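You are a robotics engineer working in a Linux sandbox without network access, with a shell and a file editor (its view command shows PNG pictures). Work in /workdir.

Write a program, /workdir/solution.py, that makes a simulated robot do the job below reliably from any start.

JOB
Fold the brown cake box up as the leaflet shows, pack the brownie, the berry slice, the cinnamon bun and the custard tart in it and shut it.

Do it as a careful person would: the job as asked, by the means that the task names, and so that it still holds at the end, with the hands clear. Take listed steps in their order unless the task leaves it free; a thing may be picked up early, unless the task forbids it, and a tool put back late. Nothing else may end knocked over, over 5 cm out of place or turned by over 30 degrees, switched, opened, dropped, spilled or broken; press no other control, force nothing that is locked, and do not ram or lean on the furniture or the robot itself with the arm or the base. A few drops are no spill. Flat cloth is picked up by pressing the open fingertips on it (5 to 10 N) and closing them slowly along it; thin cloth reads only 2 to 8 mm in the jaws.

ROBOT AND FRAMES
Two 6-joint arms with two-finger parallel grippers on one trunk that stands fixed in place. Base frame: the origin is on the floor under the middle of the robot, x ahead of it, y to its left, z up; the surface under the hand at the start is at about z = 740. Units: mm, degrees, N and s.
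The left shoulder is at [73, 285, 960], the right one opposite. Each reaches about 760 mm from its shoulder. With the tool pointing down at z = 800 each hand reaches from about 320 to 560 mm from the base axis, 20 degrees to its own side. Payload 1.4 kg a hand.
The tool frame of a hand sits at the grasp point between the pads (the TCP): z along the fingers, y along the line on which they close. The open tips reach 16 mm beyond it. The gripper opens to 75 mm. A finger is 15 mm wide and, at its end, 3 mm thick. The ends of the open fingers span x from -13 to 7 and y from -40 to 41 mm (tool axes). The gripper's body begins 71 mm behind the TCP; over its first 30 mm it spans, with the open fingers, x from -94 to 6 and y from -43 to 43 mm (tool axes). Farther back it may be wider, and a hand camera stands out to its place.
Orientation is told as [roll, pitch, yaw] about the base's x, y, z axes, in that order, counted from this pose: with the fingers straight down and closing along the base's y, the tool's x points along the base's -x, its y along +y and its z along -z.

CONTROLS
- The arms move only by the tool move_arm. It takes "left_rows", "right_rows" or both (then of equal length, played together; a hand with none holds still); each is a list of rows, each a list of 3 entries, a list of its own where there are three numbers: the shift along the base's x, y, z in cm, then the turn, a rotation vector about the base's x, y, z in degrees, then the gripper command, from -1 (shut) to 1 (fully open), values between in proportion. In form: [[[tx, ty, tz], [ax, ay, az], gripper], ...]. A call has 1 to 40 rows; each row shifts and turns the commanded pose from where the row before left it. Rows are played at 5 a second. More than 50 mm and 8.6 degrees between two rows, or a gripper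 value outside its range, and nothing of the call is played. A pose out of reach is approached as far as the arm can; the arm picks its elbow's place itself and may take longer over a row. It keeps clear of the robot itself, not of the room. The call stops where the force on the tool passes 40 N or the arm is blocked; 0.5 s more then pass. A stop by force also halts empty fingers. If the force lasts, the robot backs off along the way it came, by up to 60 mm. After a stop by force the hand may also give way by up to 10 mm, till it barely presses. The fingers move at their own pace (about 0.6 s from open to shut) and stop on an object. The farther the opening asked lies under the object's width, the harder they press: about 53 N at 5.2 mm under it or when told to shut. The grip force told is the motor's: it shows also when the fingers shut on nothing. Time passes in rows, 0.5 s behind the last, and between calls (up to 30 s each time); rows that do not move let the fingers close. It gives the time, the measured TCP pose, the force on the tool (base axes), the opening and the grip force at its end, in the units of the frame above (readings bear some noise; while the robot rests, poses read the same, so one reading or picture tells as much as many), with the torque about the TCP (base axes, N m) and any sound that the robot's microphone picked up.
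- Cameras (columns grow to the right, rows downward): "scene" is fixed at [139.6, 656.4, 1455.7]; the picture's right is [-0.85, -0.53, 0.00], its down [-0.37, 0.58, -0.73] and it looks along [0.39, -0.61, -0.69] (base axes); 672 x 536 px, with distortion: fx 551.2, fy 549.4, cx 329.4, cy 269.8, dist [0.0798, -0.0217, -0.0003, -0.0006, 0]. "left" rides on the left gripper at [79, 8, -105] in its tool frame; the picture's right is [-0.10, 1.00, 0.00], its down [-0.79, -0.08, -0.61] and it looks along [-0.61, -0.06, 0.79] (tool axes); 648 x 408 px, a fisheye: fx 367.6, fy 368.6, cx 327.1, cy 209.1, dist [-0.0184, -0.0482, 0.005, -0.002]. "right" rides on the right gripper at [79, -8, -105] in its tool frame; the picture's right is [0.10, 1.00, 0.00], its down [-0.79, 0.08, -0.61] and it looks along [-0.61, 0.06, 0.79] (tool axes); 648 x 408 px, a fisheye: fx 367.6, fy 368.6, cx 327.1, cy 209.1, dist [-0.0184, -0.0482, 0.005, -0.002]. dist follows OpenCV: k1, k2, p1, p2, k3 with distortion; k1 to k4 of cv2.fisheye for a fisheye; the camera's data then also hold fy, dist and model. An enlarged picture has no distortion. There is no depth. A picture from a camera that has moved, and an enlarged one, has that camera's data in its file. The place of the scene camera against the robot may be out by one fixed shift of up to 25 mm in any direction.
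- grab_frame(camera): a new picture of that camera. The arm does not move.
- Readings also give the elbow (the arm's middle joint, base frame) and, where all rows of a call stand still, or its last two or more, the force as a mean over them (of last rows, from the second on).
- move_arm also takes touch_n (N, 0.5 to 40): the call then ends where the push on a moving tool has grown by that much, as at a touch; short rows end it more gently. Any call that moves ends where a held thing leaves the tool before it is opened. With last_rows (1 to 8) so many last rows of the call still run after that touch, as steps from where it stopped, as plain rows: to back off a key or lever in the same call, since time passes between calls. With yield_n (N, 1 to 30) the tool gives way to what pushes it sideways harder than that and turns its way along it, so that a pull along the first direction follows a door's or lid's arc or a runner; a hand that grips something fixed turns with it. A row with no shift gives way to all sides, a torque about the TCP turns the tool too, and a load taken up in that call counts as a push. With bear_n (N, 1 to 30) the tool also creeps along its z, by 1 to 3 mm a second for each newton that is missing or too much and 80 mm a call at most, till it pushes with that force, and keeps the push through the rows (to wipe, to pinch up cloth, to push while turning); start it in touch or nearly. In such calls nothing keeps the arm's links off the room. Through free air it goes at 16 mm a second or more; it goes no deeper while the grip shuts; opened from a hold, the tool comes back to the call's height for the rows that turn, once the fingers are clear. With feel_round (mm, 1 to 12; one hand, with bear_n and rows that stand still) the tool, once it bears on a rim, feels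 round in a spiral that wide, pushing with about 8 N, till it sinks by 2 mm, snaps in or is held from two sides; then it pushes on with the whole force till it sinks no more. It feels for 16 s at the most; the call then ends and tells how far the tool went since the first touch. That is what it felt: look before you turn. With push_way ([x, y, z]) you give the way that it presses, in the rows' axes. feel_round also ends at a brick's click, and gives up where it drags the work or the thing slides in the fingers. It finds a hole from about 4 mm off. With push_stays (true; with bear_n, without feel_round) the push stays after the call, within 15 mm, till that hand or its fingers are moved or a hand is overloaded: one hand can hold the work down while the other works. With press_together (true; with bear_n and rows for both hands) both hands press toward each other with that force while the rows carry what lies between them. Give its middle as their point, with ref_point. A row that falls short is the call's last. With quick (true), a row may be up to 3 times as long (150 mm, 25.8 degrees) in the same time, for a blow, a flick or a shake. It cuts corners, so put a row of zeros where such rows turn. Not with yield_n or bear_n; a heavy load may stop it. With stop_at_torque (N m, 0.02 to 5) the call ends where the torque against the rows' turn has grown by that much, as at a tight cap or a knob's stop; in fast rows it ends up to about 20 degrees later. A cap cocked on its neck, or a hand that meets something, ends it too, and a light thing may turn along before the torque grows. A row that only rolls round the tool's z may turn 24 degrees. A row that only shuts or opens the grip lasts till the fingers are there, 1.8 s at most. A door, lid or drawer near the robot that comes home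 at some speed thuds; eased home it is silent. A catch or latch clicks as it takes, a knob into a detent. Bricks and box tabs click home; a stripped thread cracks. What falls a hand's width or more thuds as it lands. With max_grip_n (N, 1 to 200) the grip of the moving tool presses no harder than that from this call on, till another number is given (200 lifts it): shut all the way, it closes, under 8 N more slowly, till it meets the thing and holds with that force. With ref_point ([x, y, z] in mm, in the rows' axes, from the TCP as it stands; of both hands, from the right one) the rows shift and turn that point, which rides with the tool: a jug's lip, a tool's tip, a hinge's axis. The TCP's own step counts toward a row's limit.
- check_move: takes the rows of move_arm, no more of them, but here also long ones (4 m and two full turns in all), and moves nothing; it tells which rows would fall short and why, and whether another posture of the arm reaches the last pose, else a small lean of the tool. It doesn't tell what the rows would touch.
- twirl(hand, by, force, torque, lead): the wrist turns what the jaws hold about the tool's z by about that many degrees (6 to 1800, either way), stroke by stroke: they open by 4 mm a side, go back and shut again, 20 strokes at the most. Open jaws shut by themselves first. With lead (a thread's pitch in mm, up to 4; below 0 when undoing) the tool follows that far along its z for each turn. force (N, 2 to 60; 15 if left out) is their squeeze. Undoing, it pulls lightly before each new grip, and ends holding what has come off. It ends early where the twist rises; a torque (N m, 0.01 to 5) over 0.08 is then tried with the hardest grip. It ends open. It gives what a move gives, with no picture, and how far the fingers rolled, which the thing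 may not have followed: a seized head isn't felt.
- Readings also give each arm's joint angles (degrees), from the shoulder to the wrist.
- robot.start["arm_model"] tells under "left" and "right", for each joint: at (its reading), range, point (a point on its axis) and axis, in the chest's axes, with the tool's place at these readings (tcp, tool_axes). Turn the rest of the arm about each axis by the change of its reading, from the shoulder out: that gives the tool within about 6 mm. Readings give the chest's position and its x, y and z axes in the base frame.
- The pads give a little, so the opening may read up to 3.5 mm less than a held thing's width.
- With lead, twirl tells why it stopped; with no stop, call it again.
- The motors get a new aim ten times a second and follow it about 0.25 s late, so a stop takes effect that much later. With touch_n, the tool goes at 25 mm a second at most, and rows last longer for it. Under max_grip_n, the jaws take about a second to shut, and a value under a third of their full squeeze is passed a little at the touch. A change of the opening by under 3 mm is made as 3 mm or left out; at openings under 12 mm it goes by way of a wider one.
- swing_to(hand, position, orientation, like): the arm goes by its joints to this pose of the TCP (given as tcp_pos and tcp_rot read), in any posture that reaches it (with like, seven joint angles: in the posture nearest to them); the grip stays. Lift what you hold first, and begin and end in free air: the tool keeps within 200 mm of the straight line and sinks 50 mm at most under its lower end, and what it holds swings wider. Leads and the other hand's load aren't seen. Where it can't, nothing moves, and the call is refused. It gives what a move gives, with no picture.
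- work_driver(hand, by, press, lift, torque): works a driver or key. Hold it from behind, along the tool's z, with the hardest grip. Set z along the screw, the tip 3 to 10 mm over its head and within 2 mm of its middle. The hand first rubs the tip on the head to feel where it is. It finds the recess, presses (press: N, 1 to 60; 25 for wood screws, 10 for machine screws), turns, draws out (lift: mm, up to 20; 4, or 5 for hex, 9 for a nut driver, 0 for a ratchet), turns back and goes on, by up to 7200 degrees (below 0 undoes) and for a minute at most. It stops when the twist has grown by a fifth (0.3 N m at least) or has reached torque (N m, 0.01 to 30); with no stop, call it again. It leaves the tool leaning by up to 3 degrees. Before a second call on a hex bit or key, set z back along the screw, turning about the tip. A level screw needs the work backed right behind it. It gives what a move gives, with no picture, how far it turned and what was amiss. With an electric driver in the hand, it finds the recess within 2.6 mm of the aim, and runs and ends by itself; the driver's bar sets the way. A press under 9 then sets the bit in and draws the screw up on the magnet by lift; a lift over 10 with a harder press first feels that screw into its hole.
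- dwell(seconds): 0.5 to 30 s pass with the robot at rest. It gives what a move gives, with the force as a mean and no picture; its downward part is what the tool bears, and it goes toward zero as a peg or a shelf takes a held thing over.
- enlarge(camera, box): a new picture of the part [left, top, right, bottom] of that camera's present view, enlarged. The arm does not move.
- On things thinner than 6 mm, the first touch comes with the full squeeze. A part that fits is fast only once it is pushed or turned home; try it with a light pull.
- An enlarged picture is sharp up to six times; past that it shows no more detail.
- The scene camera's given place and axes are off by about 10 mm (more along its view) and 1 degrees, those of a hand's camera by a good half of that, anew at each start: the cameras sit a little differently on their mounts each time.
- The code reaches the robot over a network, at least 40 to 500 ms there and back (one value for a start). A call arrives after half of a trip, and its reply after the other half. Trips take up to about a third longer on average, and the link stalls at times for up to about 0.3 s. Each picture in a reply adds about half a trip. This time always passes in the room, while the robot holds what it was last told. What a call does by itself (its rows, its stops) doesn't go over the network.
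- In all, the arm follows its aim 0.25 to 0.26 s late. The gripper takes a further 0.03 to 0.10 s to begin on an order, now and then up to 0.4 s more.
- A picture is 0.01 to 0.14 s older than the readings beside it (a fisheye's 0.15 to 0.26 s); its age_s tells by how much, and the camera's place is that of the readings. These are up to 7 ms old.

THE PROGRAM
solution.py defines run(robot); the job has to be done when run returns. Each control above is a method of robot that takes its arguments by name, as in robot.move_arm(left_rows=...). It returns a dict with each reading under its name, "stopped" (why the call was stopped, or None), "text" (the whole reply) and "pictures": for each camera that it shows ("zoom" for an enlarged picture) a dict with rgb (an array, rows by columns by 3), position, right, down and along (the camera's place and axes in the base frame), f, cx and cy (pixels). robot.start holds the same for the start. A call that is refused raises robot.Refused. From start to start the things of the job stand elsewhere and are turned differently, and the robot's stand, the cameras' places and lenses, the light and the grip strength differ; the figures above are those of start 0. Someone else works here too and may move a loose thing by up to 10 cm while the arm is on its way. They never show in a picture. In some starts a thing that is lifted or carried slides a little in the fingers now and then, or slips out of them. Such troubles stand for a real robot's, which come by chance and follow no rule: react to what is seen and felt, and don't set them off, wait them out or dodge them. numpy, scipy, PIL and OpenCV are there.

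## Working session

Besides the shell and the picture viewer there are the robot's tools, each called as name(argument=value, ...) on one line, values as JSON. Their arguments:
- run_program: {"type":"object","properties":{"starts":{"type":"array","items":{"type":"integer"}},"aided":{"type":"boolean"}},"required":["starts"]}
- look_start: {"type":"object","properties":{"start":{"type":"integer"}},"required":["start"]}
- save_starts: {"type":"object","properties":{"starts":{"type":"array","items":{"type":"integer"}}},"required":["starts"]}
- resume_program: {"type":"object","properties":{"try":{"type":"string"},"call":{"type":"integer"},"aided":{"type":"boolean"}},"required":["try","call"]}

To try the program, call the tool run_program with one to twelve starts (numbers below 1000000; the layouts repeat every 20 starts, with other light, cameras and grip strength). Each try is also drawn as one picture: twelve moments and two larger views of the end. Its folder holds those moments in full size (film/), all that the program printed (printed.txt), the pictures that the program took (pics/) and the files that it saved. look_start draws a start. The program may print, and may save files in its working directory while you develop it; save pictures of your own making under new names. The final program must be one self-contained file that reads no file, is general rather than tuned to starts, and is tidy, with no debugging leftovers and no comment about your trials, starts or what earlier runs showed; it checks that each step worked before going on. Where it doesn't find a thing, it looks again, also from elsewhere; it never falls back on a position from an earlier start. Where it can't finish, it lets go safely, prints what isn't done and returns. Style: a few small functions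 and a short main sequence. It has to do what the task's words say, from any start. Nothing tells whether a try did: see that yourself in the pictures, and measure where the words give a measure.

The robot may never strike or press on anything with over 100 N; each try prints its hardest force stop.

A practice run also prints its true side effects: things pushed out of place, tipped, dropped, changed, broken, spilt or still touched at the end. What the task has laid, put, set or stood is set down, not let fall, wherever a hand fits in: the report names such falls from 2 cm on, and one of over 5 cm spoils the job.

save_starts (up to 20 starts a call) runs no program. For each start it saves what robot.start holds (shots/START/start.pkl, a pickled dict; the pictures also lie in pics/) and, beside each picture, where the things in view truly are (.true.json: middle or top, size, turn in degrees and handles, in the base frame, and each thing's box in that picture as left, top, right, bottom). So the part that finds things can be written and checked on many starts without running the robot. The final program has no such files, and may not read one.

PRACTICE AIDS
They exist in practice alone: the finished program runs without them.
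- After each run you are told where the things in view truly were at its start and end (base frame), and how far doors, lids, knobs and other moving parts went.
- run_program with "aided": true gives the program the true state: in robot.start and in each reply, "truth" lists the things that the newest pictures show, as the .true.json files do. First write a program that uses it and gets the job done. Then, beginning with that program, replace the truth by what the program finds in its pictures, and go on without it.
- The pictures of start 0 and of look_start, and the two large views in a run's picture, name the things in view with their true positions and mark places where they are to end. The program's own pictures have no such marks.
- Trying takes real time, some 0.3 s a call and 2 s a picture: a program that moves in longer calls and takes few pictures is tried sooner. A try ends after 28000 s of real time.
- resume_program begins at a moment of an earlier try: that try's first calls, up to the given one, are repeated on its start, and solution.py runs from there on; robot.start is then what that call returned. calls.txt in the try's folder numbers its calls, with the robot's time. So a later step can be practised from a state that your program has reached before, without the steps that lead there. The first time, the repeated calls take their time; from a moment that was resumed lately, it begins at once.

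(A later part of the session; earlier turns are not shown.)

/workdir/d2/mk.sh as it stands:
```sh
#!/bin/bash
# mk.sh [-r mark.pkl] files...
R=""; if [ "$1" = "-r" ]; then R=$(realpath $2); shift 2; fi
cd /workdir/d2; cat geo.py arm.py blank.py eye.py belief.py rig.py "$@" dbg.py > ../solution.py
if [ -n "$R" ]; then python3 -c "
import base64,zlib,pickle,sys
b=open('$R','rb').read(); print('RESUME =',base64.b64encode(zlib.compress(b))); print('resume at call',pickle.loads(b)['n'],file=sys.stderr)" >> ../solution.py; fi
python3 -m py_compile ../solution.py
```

run_program(starts=[0,2,11,14], aided=true)

```text
start 0: the program ran to its end; ended at 78 s after 37 calls; force stops 0; side effects: none; picture: runs/068_start0/film.png
truly, at the start (base frame, mm): brown cake box middle [326.0, 50.0, 741.0], turned -36.0 degrees; brownie middle [448.0, -179.0, 759.0], turned -60.0 degrees; brown cake box inside top [327.0, 51.0, 743.0], turned -36.0 degrees; berry slice middle [490.0, -258.0, 759.0], turned -66.0 degrees; cinnamon bun middle [365.0, -223.0, 761.0], turned -43.0 degrees; custard tart middle [407.0, -300.0, 759.0], turned -63.0 degrees; brown cake box front wall middle [258.0, -46.0, 741.0], turned to -0.0 degrees (shut 90.0, open 0.0); brown cake box wall top middle [241.0, -69.0, 741.0], turned to -0.0 degrees (shut 90.0, open 0.0); brown cake box inner wall middle [224.0, -92.0, 741.0], turned to 0.0 degrees (shut 90.0, open 0.0); brown cake box left front ear middle [167.0, 20.0, 741.0], turned to -0.0 degrees (shut 90.0, open 0.0); brown cake box left side middle [235.0, 115.0, 741.0], turned to 0.0 degrees (shut 90.0, open 0.0); brown cake box right front ear middle [349.0, -111.0, 741.0], turned to -0.0 degrees (shut 90.0, open 0.0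); brown cake box right side middle [417.0, -16.0, 741.0], turned to 0.0 degrees (shut 90.0, open 0.0); serving slate middle [428.0, -240.0, 744.0], turned -63.0 degrees; brown cake box back wall middle [395.0, 145.0, 741.0], turned to -0.0 degrees (shut 90.0, open 0.0); brown cake box left back ear middle [304.0, 210.0, 741.0], turned to 0.0 degrees (shut 90.0, open 0.0)
truly, at the end (base frame, mm): brown cake box middle [339.0, 27.0, 742.0], turned -32.0 degrees; brownie middle [448.0, -179.0, 759.0], turned -60.0 degrees; brown cake box inside top [339.0, 29.0, 743.0], turned -32.0 degrees; berry slice middle [490.0, -258.0, 759.0], turned -66.0 degrees; cinnamon bun middle [365.0, -223.0, 761.0], turned -43.0 degrees; custard tart middle [407.0, -300.0, 759.0], turned -63.0 degrees; brown cake box right side middle [434.0, -32.0, 742.0], turned to 0.0 degrees (shut 90.0, open 0.0); brown cake box right back ear middle [495.0, 67.0, 742.0], turned to 0.1 degrees (shut 90.0, open 0.0); brown cake box right front ear middle [371.0, -132.0, 742.0], turned to 0.1 degrees (shut 90.0, open 0.0); brown cake box back wall middle [401.0, 127.0, 741.0], turned to -0.0 degrees (shut 90.0, open 0.0); brown cake box front wall middle [276.0, -72.0, 742.0], turned to 0.0 degrees (shut 90.0, open 0.0); brown cake box wall top middle [261.0, -97.0, 742.0], turned to 0.0 degrees (shut 90.0, open 0.0); brown cake box left side middle [243.0, 87.0, 741.0], turned to -0.0 degrees (shut 90.0, open 0.0); brown cake box inner wall middle [246.0, -121.0, 742.0], turned to -0.0 degrees (shut 90.0, open 0.0); brown cake box right lid wing middle [548.0, 170.0, 742.0], turned to 0.0 degrees (shut 90.0, open 0.0); serving slate middle [428.0, -240.0, 744.0], turned -63.0 degrees
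truly, parts that move: brown cake box front wall turns from 90 (shut) to 0 (open) degrees: -0 at the start, -0 to -0 on the way, 0 at the end; brown cake box wall top turns from 90 (shut) to 0 (open) degrees: -0 at the start, -0 to -0 on the way, 0 at the end; brown cake box inner wall turns from 90 (shut) to 0 (open) degrees: 0 at the start, 0 to 0 on the way, -0 at the end; brown cake box left front ear turns from 90 (shut) to 0 (open) degrees: -0 at the start, -0 to -0 on the way, -0 at the end; brown cake box left side turns from 90 (shut) to 0 (open) degrees: 0 at the start, 0 to 0 on the way, -0 at the end; brown cake box right front ear turns from 90 (shut) to 0 (open) degrees: -0 at the start, -0 to 0.1 on the way, 0.1 at the end; brown cake box right side turns from 90 (shut) to 0 (open) degrees: 0 at the start, 0 to 0 on the way, 0 at the end; brown cake box back wall turns from 90 (shut) to 0 (open) degrees: -0 at the start, -0 to -0 on the way, -0 at the end
== mark a call 0 0s T[326 50 741 -36.0 ]
True True False B[344 53 742.5 -34.8 ]
  room 40 (0, -1, 10)
  raise 18: [-16.2   5. ] [  9.1 -28.8] w30/7 a-0 | 0(-6,0;4,-26) rest 0
    True B[347 50 742.0 -35.0 ] T[328 48 742 -36.0 ]
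  raise 18: [-16.2   6.1] [  7.8 -27.1] w38/1 a0 | 0(-5,12;3,-27) 0(-7,0;8,-33) rest 0
    True B[353 42 741.9 -33.2 ] T[333 40 742 -34.0 ]
  raise 18: [-14.1   6.4] [  5.9 -27.9] w26/7 a-0 | -0(2,0;3,-26) rest 0
    True B[352 39 741.7 -33.0 ] T[334 37 742 -34.0 ]
  raise 18: [-13.8   5.4] [  8.  -27.4] w36/1 a0 | 0(-1,12;3,-27) 0(-3,0;8,-34) rest 0
    True B[357 29 741.6 -31.2 ] T[339 27 742 -32.0 ]
CRASH Trouble('the left hand cannot reach [450. -23. 815.]') [('fold_side', 931), ('raise_side', 888), ('lean_on', 874), ('stop', 839), ('aim', 543), ('joints_for', 535)] T[339 27 742 -32.0 ]

start 2: the program ran to its end; ended at 53 s after 27 calls; force stops 6, the hardest at 49 N; side effects: none; picture: runs/068_start2/film.png
truly, at the start (base frame, mm): brown cake box middle [469.0, 113.0, 741.0], turned 15.0 degrees; brownie middle [667.0, -244.0, 759.0], turned 168.0 degrees; brown cake box inside top [469.0, 115.0, 743.0], turned 15.0 degrees; berry slice middle [581.0, -222.0, 759.0], turned 162.0 degrees; cinnamon bun middle [690.0, -153.0, 761.0], turned -175.0 degrees; custard tart middle [604.0, -132.0, 759.0], turned 165.0 degrees; brown cake box left side middle [361.0, 84.0, 741.0], turned to 0.0 degrees (shut 90.0, open 0.0); brown cake box left back ear middle [331.0, 196.0, 741.0], turned to 0.0 degrees (shut 90.0, open 0.0); brown cake box left front ear middle [392.0, -30.0, 741.0], turned to -0.0 degrees (shut 90.0, open 0.0); brown cake box back wall middle [438.0, 226.0, 741.0], turned to -0.0 degrees (shut 90.0, open 0.0); brown cake box left lid wing middle [310.0, 311.0, 741.0], turned to 0.0 degrees (shut 90.0, open 0.0); brown cake box front wall middle [500.0, 0.0, 741.0], turned to -0.0 degrees (shut 90.0, open 0.0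); brown cake box wall top middle [508.0, -28.0, 741.0], turned to -0.0 degrees (shut 90.0, open 0.0); brown cake box lid middle [409.0, 334.0, 741.0], turned to 0.0 degrees (shut 90.0, open 0.0); brown cake box inner wall middle [515.0, -55.0, 741.0], turned to 0.0 degrees (shut 90.0, open 0.0); brown cake box right side middle [578.0, 143.0, 741.0], turned to 0.0 degrees (shut 90.0, open 0.0)
truly, at the end (base frame, mm): brown cake box middle [486.0, 114.0, 742.0], turned 14.0 degrees; brownie middle [667.0, -244.0, 759.0], turned 168.0 degrees; brown cake box inside top [485.0, 115.0, 743.0], turned 14.0 degrees; berry slice middle [581.0, -222.0, 759.0], turned 162.0 degrees; cinnamon bun middle [690.0, -153.0, 761.0], turned -175.0 degrees; custard tart middle [604.0, -132.0, 759.0], turned 165.0 degrees; brown cake box right side middle [594.0, 142.0, 745.0], turned to 8.8 degrees (shut 90.0, open 0.0); brown cake box right back ear middle [565.0, 255.0, 746.0], turned to 1.3 degrees (shut 90.0, open 0.0); brown cake box back wall middle [457.0, 227.0, 741.0], turned to -0.0 degrees (shut 90.0, open 0.0); brown cake box right front ear middle [623.0, 28.0, 745.0], turned to 0.0 degrees (shut 90.0, open 0.0); brown cake box front wall middle [515.0, 0.0, 742.0], turned to 0.2 degrees (shut 90.0, open 0.0); brown cake box left side middle [377.0, 86.0, 742.0], turned to 0.0 degrees (shut 90.0, open 0.0); brown cake box right lid wing middle [526.0, 365.0, 742.0], turned to 0.6 degrees (shut 90.0, open 0.0); brown cake box left back ear middle [348.0, 199.0, 742.0], turned to 0.0 degrees (shut 90.0, open 0.0); brown cake box wall top middle [522.0, -28.0, 742.0], turned to -0.0 degrees (shut 90.0, open 0.0); brown cake box lid middle [429.0, 336.0, 741.0], turned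 to 0.0 degrees (shut 90.0, open 0.0)
truly, parts that move: brown cake box left side turns from 90 (shut) to 0 (open) degrees: 0 at the start, 0 to 0 on the way, 0 at the end; brown cake box left back ear turns from 90 (shut) to 0 (open) degrees: 0 at the start, 0 to 0 on the way, 0 at the end; brown cake box left front ear turns from 90 (shut) to 0 (open) degrees: -0 at the start, -0 to -0 on the way, -0 at the end; brown cake box back wall turns from 90 (shut) to 0 (open) degrees: -0 at the start, -0 to 1.6 on the way, -0 at the end; brown cake box left lid wing turns from 90 (shut) to 0 (open) degrees: 0 at the start, 0 to 0 on the way, 0 at the end; brown cake box front wall turns from 90 (shut) to 0 (open) degrees: -0 at the start, -0 to 0.3 on the way, 0.2 at the end; brown cake box wall top turns from 90 (shut) to 0 (open) degrees: -0 at the start, -0 to -0 on the way, -0 at the end; brown cake box lid turns from 90 (shut) to 0 (open) degrees: 0 at the start, -0.1 to 0 on the way, 0 at the end
== mark a call 0 0s T[469 113 741 15.0 ]
True True True B[467 116 740.2 15.9 ]
  room 37 (35, 1, 20)
  ! 27 ['stopped in row 2: the force at 44 N']
  ! 30 ['stopped in row 1: the force at 48 N']
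  ! 31 ['stopped in row 4: the force at 47 N']
  raise 18: [-19.6   1.6] [  6.  -27.1] w62/13 a5 | 26(-22,60;1,-36) 13(-4,58;2,-9) 13(-11,28;-0,-26) 13(5,16;2,-7) 11(11,1;2,-7) rest 10
    True B[470 110 740.3 15.8 side+=11] T[473 116 742 15.0 side+=10]
  ! 41 ['stopped in row 4: the force at 41 N']
  ! 44 ['stopped in row 2: the force at 49 N']
  ! 46 ['stopped in row 4: the force at 48 N']
  raise 18: [-34.3   0.2] [  7.7 -37. ] w64/0 a4 | 9(-29,39;4,-35) 9(-14,28;3,-13) 9(-6,16;1,-5) 9(-14,0;8,-36) rest 9
    True B[481 111 740.5 15.3 side+=9] T[486 114 742 14.0 ]
CRASH Trouble('the left hand cannot reach [575. 173. 815.]') [('fold_side', 931), ('raise_side', 888), ('lean_on', 874), ('stop', 839), ('aim', 543), ('joints_for', 535)] T[486 114 742 14.0 ]

start 11: the program ran to its end; ended at 49 s after 26 calls; force stops 1, the hardest at 48 N; side effects: none; picture: runs/068_start11/film.png
truly, at the start (base frame, mm): brown cake box middle [282.0, 141.0, 741.0], turned -10.0 degrees; brownie middle [297.0, -278.0, 759.0], turned 138.0 degrees; brown cake box inside top [282.0, 143.0, 743.0], turned -10.0 degrees; berry slice middle [234.0, -215.0, 759.0], turned 132.0 degrees; cinnamon bun middle [363.0, -211.0, 761.0], turned 155.0 degrees; custard tart middle [300.0, -150.0, 759.0], turned 135.0 degrees; brown cake box front wall middle [261.0, 25.0, 741.0], turned to -0.0 degrees (shut 90.0, open 0.0); brown cake box right front ear middle [372.0, 6.0, 741.0], turned to -0.0 degrees (shut 90.0, open 0.0); brown cake box right side middle [392.0, 121.0, 741.0], turned to 0.0 degrees (shut 90.0, open 0.0); brown cake box wall top middle [256.0, -3.0, 741.0], turned to -0.0 degrees (shut 90.0, open 0.0); brown cake box inner wall middle [251.0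, -31.0, 741.0], turned to 0.0 degrees (shut 90.0, open 0.0); serving slate middle [298.0, -213.0, 744.0], turned 135.0 degrees; brown cake box left front ear middle [151.0, 45.0, 741.0], turned to -0.0 degrees (shut 90.0, open 0.0); brown cake box left side middle [171.0, 161.0, 741.0], turned to 0.0 degrees (shut 90.0, open 0.0); brown cake box back wall middle [302.0, 256.0, 741.0], turned to -0.0 degrees (shut 90.0, open 0.0); brown cake box right back ear middle [413.0, 236.0, 741.0], turned to 0.0 degrees (shut 90.0, open 0.0)
truly, at the end (base frame, mm): brown cake box middle [287.0, 138.0, 742.0], turned -9.0 degrees; brownie middle [297.0, -278.0, 759.0], turned 138.0 degrees; brown cake box inside top [287.0, 140.0, 743.0], turned -9.0 degrees; berry slice middle [234.0, -215.0, 759.0], turned 132.0 degrees; cinnamon bun middle [363.0, -211.0, 761.0], turned 155.0 degrees; custard tart middle [300.0, -150.0, 759.0], turned 135.0 degrees; brown cake box right front ear middle [378.0, 4.0, 745.0], turned to 0.1 degrees (shut 90.0, open 0.0); brown cake box right side middle [397.0, 120.0, 745.0], turned to 7.3 degrees (shut 90.0, open 0.0); leaflet middle [667.0, 151.0, 873.0], turned -79.0 degrees; brown cake box front wall middle [268.0, 22.0, 742.0], turned to 0.5 degrees (shut 90.0, open 0.0); brown cake box right back ear middle [416.0, 235.0, 745.0], turned to 0.0 degrees (shut 90.0, open 0.0); brown cake box wall top middle [263.0, -6.0, 742.0], turned to -0.0 degrees (shut 90.0, open 0.0); brown cake box inner wall middle [259.0, -34.0, 742.0], turned to -0.0 degrees (shut 90.0, open 0.0); brown cake box back wall middle [306.0, 254.0, 741.0], turned to -0.0 degrees (shut 90.0, open 0.0); brown cake box left front ear middle [157.0, 40.0, 742.0], turned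 to 0.0 degrees (shut 90.0, open 0.0); serving slate middle [298.0, -213.0, 744.0], turned 135.0 degrees
truly, parts that move: brown cake box front wall turns from 90 (shut) to 0 (open) degrees: -0 at the start, -0 to 0.8 on the way, 0.5 at the end; brown cake box right front ear turns from 90 (shut) to 0 (open) degrees: -0 at the start, -0 to 0.1 on the way, 0.1 at the end; brown cake box right side turns from 90 (shut) to 0 (open) degrees: 0 at the start, 0 to 22.2 on the way, 7.3 at the end; brown cake box wall top turns from 90 (shut) to 0 (open) degrees: -0 at the start, -0 to -0 on the way, -0 at the end; brown cake box inner wall turns from 90 (shut) to 0 (open) degrees: 0 at the start, 0 to 0 on the way, -0 at the end; brown cake box left front ear turns from 90 (shut) to 0 (open) degrees: -0 at the start, -0 to -0 on the way, 0 at the end; brown cake box left side turns from 90 (shut) to 0 (open) degrees: 0 at the start, 0 to 0 on the way, 0 at the end; brown cake box back wall turns from 90 (shut) to 0 (open) degrees: -0 at the start, -0 to 1.1 on the way, -0 at the end
== mark a call 0 0s T[282 141 741 -10.0 ]
True True False B[286 138 740.0 -10.2 ]
  room 37 (-35, 1, 10)
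  ! 26 ['stopped in row 2: the force at 48 N']
  raise 18: [-15.8   5.3] [  6.2 -29.4] w54/14 a4 | 22(-13,54;0,-35) 9(5,51;-1,-10) 3(-3,32;-0,-22) 3(-2,10;3,-30) 3(-3,0;8,-38) rest 7
    True B[295 135 740.0 -9.6 side+=7] T[287 138 742 -9.0 side+=7]
  ! 49 ['left hand out of reach: row 4 (row 4: joint 4 at its end (1 is at the shoulder); short by 5.0 mm and 0.0 degrees)']
CRASH Trouble('the left hand cannot reach [ 457.   68. 1025.]') [('fold_side', 931), ('raise_side', 890), ('stop', 839), ('aim', 543), ('joints_for', 535)] T[287 138 742 -9.0 ]

start 14: the program ran to its end; ended at 249 s after 158 calls; force stops 10, the hardest at 50 N; side effects: none; picture: runs/068_start14/film.png
truly, at the start (base frame, mm): brown cake box middle [407.0, 114.0, 741.0], turned 32.0 degrees; brownie middle [585.0, -319.0, 759.0], turned 25.0 degrees; brown cake box inside top [406.0, 115.0, 743.0], turned 32.0 degrees; berry slice middle [667.0, -284.0, 759.0], turned 19.0 degrees; cinnamon bun middle [622.0, -405.0, 761.0], turned 42.0 degrees; custard tart middle [703.0, -370.0, 759.0], turned 22.0 degrees; brown cake box left side middle [312.0, 55.0, 741.0], turned to 0.0 degrees (shut 90.0, open 0.0); brown cake box left back ear middle [250.0, 154.0, 741.0], turned to 0.0 degrees (shut 90.0, open 0.0); brown cake box left front ear middle [374.0, -45.0, 741.0], turned to -0.0 degrees (shut 90.0, open 0.0); brown cake box back wall middle [345.0, 213.0, 741.0], turned to -0.0 degrees (shut 90.0, open 0.0); brown cake box front wall middle [469.0, 14.0, 741.0], turned to -0.0 degrees (shut 90.0, open 0.0); brown cake box wall top middle [484.0, -11.0, 741.0], turned to -0.0 degrees (shut 90.0, open 0.0); brown cake box left lid wing middle [198.0, 258.0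, 741.0], turned to 0.0 degrees (shut 90.0, open 0.0); brown cake box inner wall middle [499.0, -35.0, 741.0], turned to -0.0 degrees (shut 90.0, open 0.0); brown cake box lid middle [286.0, 309.0, 741.0], turned to -0.0 degrees (shut 90.0, open 0.0); brown cake box right side middle [502.0, 173.0, 741.0], turned to -0.0 degrees (shut 90.0, open 0.0)
truly, at the end (base frame, mm): brown cake box middle [416.0, 131.0, 742.0], turned 32.0 degrees; brownie middle [585.0, -319.0, 759.0], turned 25.0 degrees; brown cake box inside top [415.0, 132.0, 743.0], turned 32.0 degrees; berry slice middle [667.0, -284.0, 759.0], turned 19.0 degrees; cinnamon bun middle [622.0, -405.0, 761.0], turned 42.0 degrees; custard tart middle [703.0, -370.0, 759.0], turned 22.0 degrees; brown cake box left side middle [334.0, 79.0, 765.0], turned to 64.9 degrees (shut 90.0, open 0.0); brown cake box left front ear middle [397.0, -20.0, 765.0], turned to 0.1 degrees (shut 90.0, open 0.0); brown cake box left back ear middle [271.0, 177.0, 765.0], turned to 0.0 degrees (shut 90.0, open 0.0); brown cake box front wall middle [479.0, 32.0, 742.0], turned to 0.3 degrees (shut 90.0, open 0.0); brown cake box back wall middle [353.0, 230.0, 742.0], turned to 0.0 degrees (shut 90.0, open 0.0); brown cake box wall top middle [495.0, 8.0, 742.0], turned to -0.0 degrees (shut 90.0, open 0.0); brown cake box right side middle [496.0, 182.0, 766.0], turned to 70.0 degrees (shut 90.0, open 0.0); brown cake box inner wall middle [510.0, -16.0, 742.0], turned to -0.0 degrees (shut 90.0, open 0.0); brown cake box right front ear middle [559.0, 83.0, 765.0], turned to -0.0 degrees (shut 90.0, open 0.0); brown cake box right back ear middle [434.0, 281.0, 765.0], turned to -0.0 degrees (shut 90.0, open 0.0)
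truly, parts that move: brown cake box left side turns from 90 (shut) to 0 (open) degrees: 0 at the start, 0 to 119.4 on the way, 64.9 at the end; brown cake box left back ear turns from 90 (shut) to 0 (open) degrees: 0 at the start, 0 to 0 on the way, 0 at the end; brown cake box left front ear turns from 90 (shut) to 0 (open) degrees: -0 at the start, -0 to 0.1 on the way, 0.1 at the end; brown cake box back wall turns from 90 (shut) to 0 (open) degrees: -0 at the start, -0 to 0.2 on the way, 0 at the end; brown cake box front wall turns from 90 (shut) to 0 (open) degrees: -0 at the start, -0 to 0.5 on the way, 0.3 at the end; brown cake box wall top turns from 90 (shut) to 0 (open) degrees: -0 at the start, -0 to -0 on the way, -0 at the end; brown cake box left lid wing turns from 90 (shut) to 0 (open) degrees: 0 at the start, 0 to 0.1 on the way, 0.1 at the end; brown cake box inner wall turns from 90 (shut) to 0 (open) degrees: -0 at the start, -0 to -0 on the way, -0 at the end
) 100(-6,15;3,-27) 116(1,12;-0,-4) 129(-4,3;4,-31) rest 69
    True B[443 127 741.9 30.1 side+=69] T[424 127 742 30.0 side+=69]
  ! 74 ['stopped in row 5: the force at 43 N']
  ! 78 ['stopped in row 3: the force at 46 N']
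  bend 43: [-51.1   0.1] [  0.8 -27.3] last 23  75 110(-50,50/0;2,-33) 105(-39,42/1;0,-6) ears 0 rest 69 0
    True B[432 125 741.9 29.2 ] T[416 125 742 29.0 ]
  ! 86 ['stopped in row 3: the force at 46 N']
  ! 90 ['stopped in row 2: the force at 44 N']
  bend 44: [-53.7  -2.4] [  2.2 -30.7] last 22  75 119(-55,47/0;5,-33) 108(-45,47/1;0,-4) ears 0 rest 69 0
    True B[426 123 741.9 28.7 ] T[409 122 742 28.0 ]
  ! 98 ['stopped in row 3: the force at 50 N']
  ! 102 ['stopped in row 2: the force at 48 N']
  bend 44: [-55.9  -4.2] [  4.  -32.2] last 20  69 123(-56,44/0;6,-33) 116(-45,41/0;-1,-6) ears 0 rest 70 0
    True B[418 120 741.9 28.0 ] T[401 119 742 28.0 ]
  ! 111 ['stopped in row 4: the force at 48 N']
  ! 116 ['stopped in row 2: the force at 44 N']
  bend 45: [-54.8  -1.4] [  4.4 -29.3] last 18  75 124(-56,43/0;3,-31) 114(-46,43/0;-0,-6) ears 0 rest 71 0
    True B[412 118 741.9 27.5 side+=71] T[395 117 742 27.0 side+=71]
  room 39 (0, -1, 10)
  raise 18: [-13.3   2.1] [  5.2 -25.4] w60/14 a4 | 24(-8,59;-3,-28) 34(2,47;-5,-21) 42(2,47;-2,-24) 42(2,47;-2,-27) 42(1,47;-3,-25) rest 19
    True B[411 114 741.9 27.6 side-=18] T[395 117 742 27.0 side-=19]
  raise 18: [-12.    1.5] [  6.4 -25.3] w55/14 a22 | 42(-6,53;-2,-27) 53(0,45;-6,-22) 62(0,45;-4,-25) 62(-0,45;-2,-25) 62(-0,45;-2,-26) rest 32
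    True B[409 113 741.8 27.7 side-=33] T[394 116 742 27.0 side-=32]
  raise 18: [-12.6   3.3] [  5.3 -26.1] w42/5 a45 | 86(-3,21;-1,-22) 118(-3,3;-1,-22) rest 59
    True B[408 111 741.9 27.7 side-=59] T[392 114 742 27.0 side-=59]
  bend 36: [-30.5   0.8] [ -2.2 -24.2] last 19  59 42(-17,46/13;-4,-20) 43(-12,40/32;-1,-32) ears 0 rest 45 0
    True B[419 120 741.8 29.1 side-=46] T[404 123 742 29.0 side-=45]
  raise 28: [-17.5   1.2] [  5.6 -25.6] w31/2 a72 | 106(-9,15;-2,-23) 119(-3,2;-4,-17) rest 63
    True B[418 120 741.9 30.2 side-=64] T[402 122 742 30.0 side-=63]
  bend 39: [-33.7   3.5] [-0.1 -0.3] last 19  63 47(-22,46/13;-3,-19) 49(-17,40/31;-2,-31) ears 0 rest 49 0
    True B[432 130 741.8 32.3 side-=50] T[417 132 742 32.0 side-=49]
  raise 30: [-23.6   7.1] [-0.7  0.6] w33/2 a66 | 100(-6,12;-1,-14) 118(-4,3;-4,-18) rest 65
    True B[431 130 741.9 33.0 side-=65] T[416 131 742 32.0 side-=65]
== mark b call 158 249s T[416 131 742 32.0 ]
```

```bash
cd /workdir; wc -l d3/*.py; cat d3/mk.sh; cat d3/geo.py d3/arm.py
```

```text
   95 d3/arm.py
  107 d3/belief.py
  104 d3/blank.py
   39 d3/carry.py
  226 d3/core.py
   79 d3/dbg.py
   15 d3/e1.py
   11 d3/e2.py
   88 d3/eye.py
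   86 d3/flaps.py
  101 d3/geo.py
   84 d3/lid.py
   47 d3/off.py
  139 d3/rig.py
   50 d3/shut.py
   75 d3/sides.py
 1346 total
#!/bin/bash
# mk.sh [-r mark.pkl] files...
R=""; if [ "$1" = "-r" ]; then R=$(realpath $2); shift 2; fi
cd /workdir/d3; cat geo.py arm.py blank.py eye.py belief.py rig.py core.py "$@" dbg.py > ../solution.py
if [ -n "$R" ]; then python3 -c "
import base64,zlib,pickle,sys
b=open('$R','rb').read(); print('RESUME =',base64.b64encode(zlib.compress(b))); print('resume at call',pickle.loads(b)['n'],file=sys.stderr)" >> ../solution.py; fi
python3 -m py_compile ../solution.py
import re
from copy import deepcopy
from functools import partial
from itertools import product

import cv2
import numpy as np
from scipy.spatial.transform import Rotation

X, Y, Z = np.eye(3)
DOWN = np.diag([-1.0, 1.0, -1.0])
inv = np.linalg.inv


def unit(v):
    return np.asarray(v, float) / (np.linalg.norm(v, axis=-1, keepdims=True) + 1e-12)


def pose(p=(0, 0, 0), R=np.eye(3)):
    T = np.eye(4)
    T[:3, :3], T[:3, 3] = R, p
    return T


def rot(axis, deg):
    return cv2.Rodrigues(unit(axis) * np.radians(deg))[0]


def hinge(at, axis, deg):
    """The motion that turns things about a line."""
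    R = rot(axis, deg)
    return pose(np.asarray(at, float) - R @ at, R)


def twist(x):
    """The small motion given by a shift (mm) and a rotation vector (degrees)."""
    return pose(x[:3], cv2.Rodrigues(np.radians(x[3:6]))[0])


def untwist(T):
    return np.r_[T[:3, 3], Rotation.from_matrix(T[:3, :3]).as_rotvec(degrees=True)]


def apply(T, P):
    return np.asarray(P, float) @ T[:3, :3].T + T[:3, 3]


def camera_pose(pic):
    return pose(pic['position'], np.column_stack([pic['right'], pic['down'], pic['along']]))


def project(pic, P):
    """Pixels of points given in the camera's axes."""
    k, r = pic['dist'], np.hypot(P[..., 0], P[..., 1]) + 1e-9
    if pic['model'] == 'fisheye':
        t = np.minimum(np.arctan2(r, P[..., 2]), 1.3)
        d = t * (1 + k[0] * t**2 + k[1] * t**4 + k[2] * t**6 + k[3] * t**8)
    else:
        t = r / np.maximum(P[..., 2], r / 1.3)
        d = t * (1 + k[0] * t**2 + k[1] * t**4 + k[4] * t**6)
    return P[..., :2] * (d / r)[..., None] * [pic['f'], pic['fy']] + [pic['cx'], pic['cy']]


def rays(pic, uv):
    """Unit rays, in the camera's axes, through these pixels."""
    t = np.linspace(0, 1.28 if pic['model'] == 'fisheye' else 0.9, 300)
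    reach = (project(pic, np.c_[np.sin(t), 0 * t, np.cos(t)])[:, 0] - pic['cx']) / pic['f']
    xy = (np.asarray(uv, float) - [pic['cx'], pic['cy']]) / [pic['f'], pic['fy']]
    r = np.linalg.norm(xy, axis=-1, keepdims=True) + 1e-9
    a = np.interp(r, np.maximum.accumulate(reach), t)
    return np.concatenate([xy / r * np.sin(a), np.cos(a)], -1)


def sample(img, uv):
    uv = np.asarray(uv, np.float32)
    flat = uv.reshape(len(uv), -1, 2)
    out = cv2.remap(img, flat[..., 0], flat[..., 1], cv2.INTER_LINEAR, borderMode=cv2.BORDER_REPLICATE)
    return out.reshape(uv.shape[:-1] + img.shape[2:])


def along(line, step):
    """Evenly spaced points on a polyline, and its direction at each."""
    pts, ways = [], []
    for a, b in zip(line[:-1], line[1:]):
        n = max(1, round(np.linalg.norm(b - a) / step))
        pts += [a + (b - a) * (i + 0.5) / n for i in range(n)]
        ways += [unit(b - a)] * n
    return np.array(pts), np.array(ways)


def image_normals(pic, P, ways):
    uv = project(pic, P)
    t = project(pic, P + 0.1 * ways) - uv
    return uv, t[:, ::-1] * [1, -1] / (np.linalg.norm(t, axis=1, keepdims=True) + 1e-12)


def best_step(response, s):
    """Place and height of the peak in each row, where nearer peaks count for more."""
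    i = np.argmax((response * (1 - 0.4 * np.abs(s) / s[-1]))[:, 1:-1], axis=1) + 1
    a, b, c = (response[np.arange(len(i)), i + k] for k in (-1, 0, 1))
    return s[i] + np.clip((a - c) / np.minimum(2 * (a - 2 * b + c), -1e-6), -1, 1), b


# ---------------------------------------------------------------- the arms

SIDE = {'left': 1, 'right': -1}
OTHER = {'left': 'right', 'right': 'left'}
LOW, HIGH = np.array([-148, -88, 2, -88, 2, -118.0]), np.array([173, 118, 175, 88, 178, 118.0])
STIFFNESS = np.array([4000, 6000, 6000, 350, 330, 200.0])  # N mm a degree
UPPER, FORE, CRANK, WRIST = 264.0, 245.0, 60.0, 74.0
TCP = np.array([44.0, 0, 166.3])


def chain(hand, q):
    """The tool's pose, and a point and the axis of each joint."""
    s, q = SIDE[hand], np.radians(q)
    e = np.array([np.cos(q[0]), -s * np.sin(q[0]), 0])
    n, foot = np.array([-e[1], e[0], 0]), np.array([60.0, 300.0 * s, 960.0])
    upper, fore, crank, d, up = (np.sin(a) * e + np.cos(a) * Z for a in (q[1], q[1] + q[2], q[1] + q[2] - np.pi / 2, q[1:4].sum(), q[1:4].sum() - np.pi / 2))
    shoulder = foot + 20 * e
    elbow = shoulder + UPPER * upper
    wrist = elbow + FORE * fore + CRANK * crank
    centre, b = wrist + WRIST * d, s * (q[4] - np.pi / 2)
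    z = np.cos(b) * d + np.sin(b) * n
    y0 = np.cos(b) * n - np.sin(b) * d
    y, x = np.cos(q[5]) * y0 - s * np.sin(q[5]) * up, -np.cos(q[5]) * up - s * np.sin(q[5]) * y0
    R = np.column_stack([x, y, z])
    return pose(centre + R @ TCP, R), np.array([foot, shoulder, elbow, wrist, centre, centre]), np.array([-s * Z, n, n, n, s * up, -s * z])


def fk(hand, q):
    return chain(hand, q)[0]


def ik(hand, T):
    """The joint angles for a pose of the tool; NaN where it is out of reach."""
    s, R = SIDE[hand], T[:3, :3]
    w = T[:3, 3] - R @ TCP - [60, 300 * s, 960]
    turn = np.arctan2(w[1], w[0])
    e, n = np.array([np.cos(turn), np.sin(turn), 0]), np.array([-np.sin(turn), np.cos(turn), 0])
    pitch, b = np.arctan2(-R[2, 2], R[:, 2] @ e), np.arcsin(np.clip(R[:, 2] @ n, -1, 1))
    pitch += 2 * np.pi * (pitch < -2)
    d, up = np.cos(pitch) * e - np.sin(pitch) * Z, np.sin(pitch) * e + np.cos(pitch) * Z
    r, h = (w - WRIST * d) @ e - 20, w[2] - WRIST * d[2]
    far, fore = np.hypot(r, h), np.hypot(FORE, CRANK)
    if not 30 < far < UPPER + fore - 1:
        return np.full(6, np.nan)
    a1 = np.arctan2(h, r) + np.arccos((UPPER**2 + far**2 - fore**2) / (2 * UPPER * far))
    a2 = np.arctan2(h - UPPER * np.sin(a1), r - UPPER * np.cos(a1)) - np.arctan2(CRANK, FORE)
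    roll = np.arctan2(R[:, 1] @ up, R[:, 1] @ (np.cos(b) * n - np.sin(b) * d))
    return np.degrees([-s * turn, np.pi / 2 - a1, a1 - a2, pitch + a2, np.pi / 2 + s * b, -s * roll])


def torques(hand, q, force, at):
    """Joint torques (N mm) for a force at a point of the tool."""
    T, points, axes = chain(hand, q)
    return np.cross(axes, apply(T, at) - points) @ force


def hand_balls(hand, width):
    """Balls (x, y, z, radius) that cover the gripper, in the tool's frame."""
    finger = np.array([[0, 1.5, 12, 5], [-6, 2.5, 0, 9], [-8, 4, -18, 12], [-6, 9, -40, 14], [-30, 7, -38, 13], [-8, 11, -60, 16], [-38, 10, -60, 15], [-70, 8, -64, 14]])
    half = np.vstack([finger + [0, width / 2, 0, 0], [[x, 28, -88, 24] for x in (-12, -45, -78)]])
    middle = [[-44, 0, z, 33] for z in (-115, -145, -170)] + [[-88, 0, -115, 22], [79, 8 * SIDE[hand], -108, 22], [45, 0, -125, 12], [12, 0, -135, 12]]
    return np.vstack([half, half * [1, -1, 1, 1], middle])


def balls(hand, q, width):
    """Balls that cover the gripper and the arm, in the base frame."""
    T, (_, shoulder, elbow, wrist, centre, _), axes = chain(hand, q)
    b, up = hand_balls(hand, width), SIDE[hand] * axes[4]
    b[:, :3] = apply(T, b[:, :3])
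    links = [centre + 45 * up, (centre + wrist) / 2 + 25 * up, *np.linspace(wrist, elbow, 6), *np.linspace(elbow, shoulder, 5)[1:4]]
    return np.vstack([b, np.c_[links, [36, 34, 40] + [42] * 8]])


def gap(a, b):
    return (np.linalg.norm(a[:, None, :3] - b[None, :, :3], axis=2) - a[:, None, 3] - b[None, :, 3]).min()


def block(low, high, T=np.eye(4)):
    """A block as a solid: nine bounding planes."""
    return np.vstack([np.c_[np.eye(3), np.negative(high)], np.c_[-np.eye(3), low]])[np.arange(9) % 6] @ inv(T)


BODY = [block([-100, -440, 780], [160, 440, 838]), block([0, 245, 838], [115, 355, 1000]), block([0, -355, 838], [115, -245, 1000])]


def clearance(b, solids):
    """The least distance between balls and solids."""
    return ((np.reshape(solids, (-1, 9, 4)) @ np.c_[b[:, :3], np.ones(len(b))].T).max(1) - b[:, 3]).min(initial=999)


def margin(q):
    """Degrees to the nearest end of a joint's range."""
    return np.nan_to_num(np.minimum(q - LOW, HIGH - q).min(), nan=-99)
```

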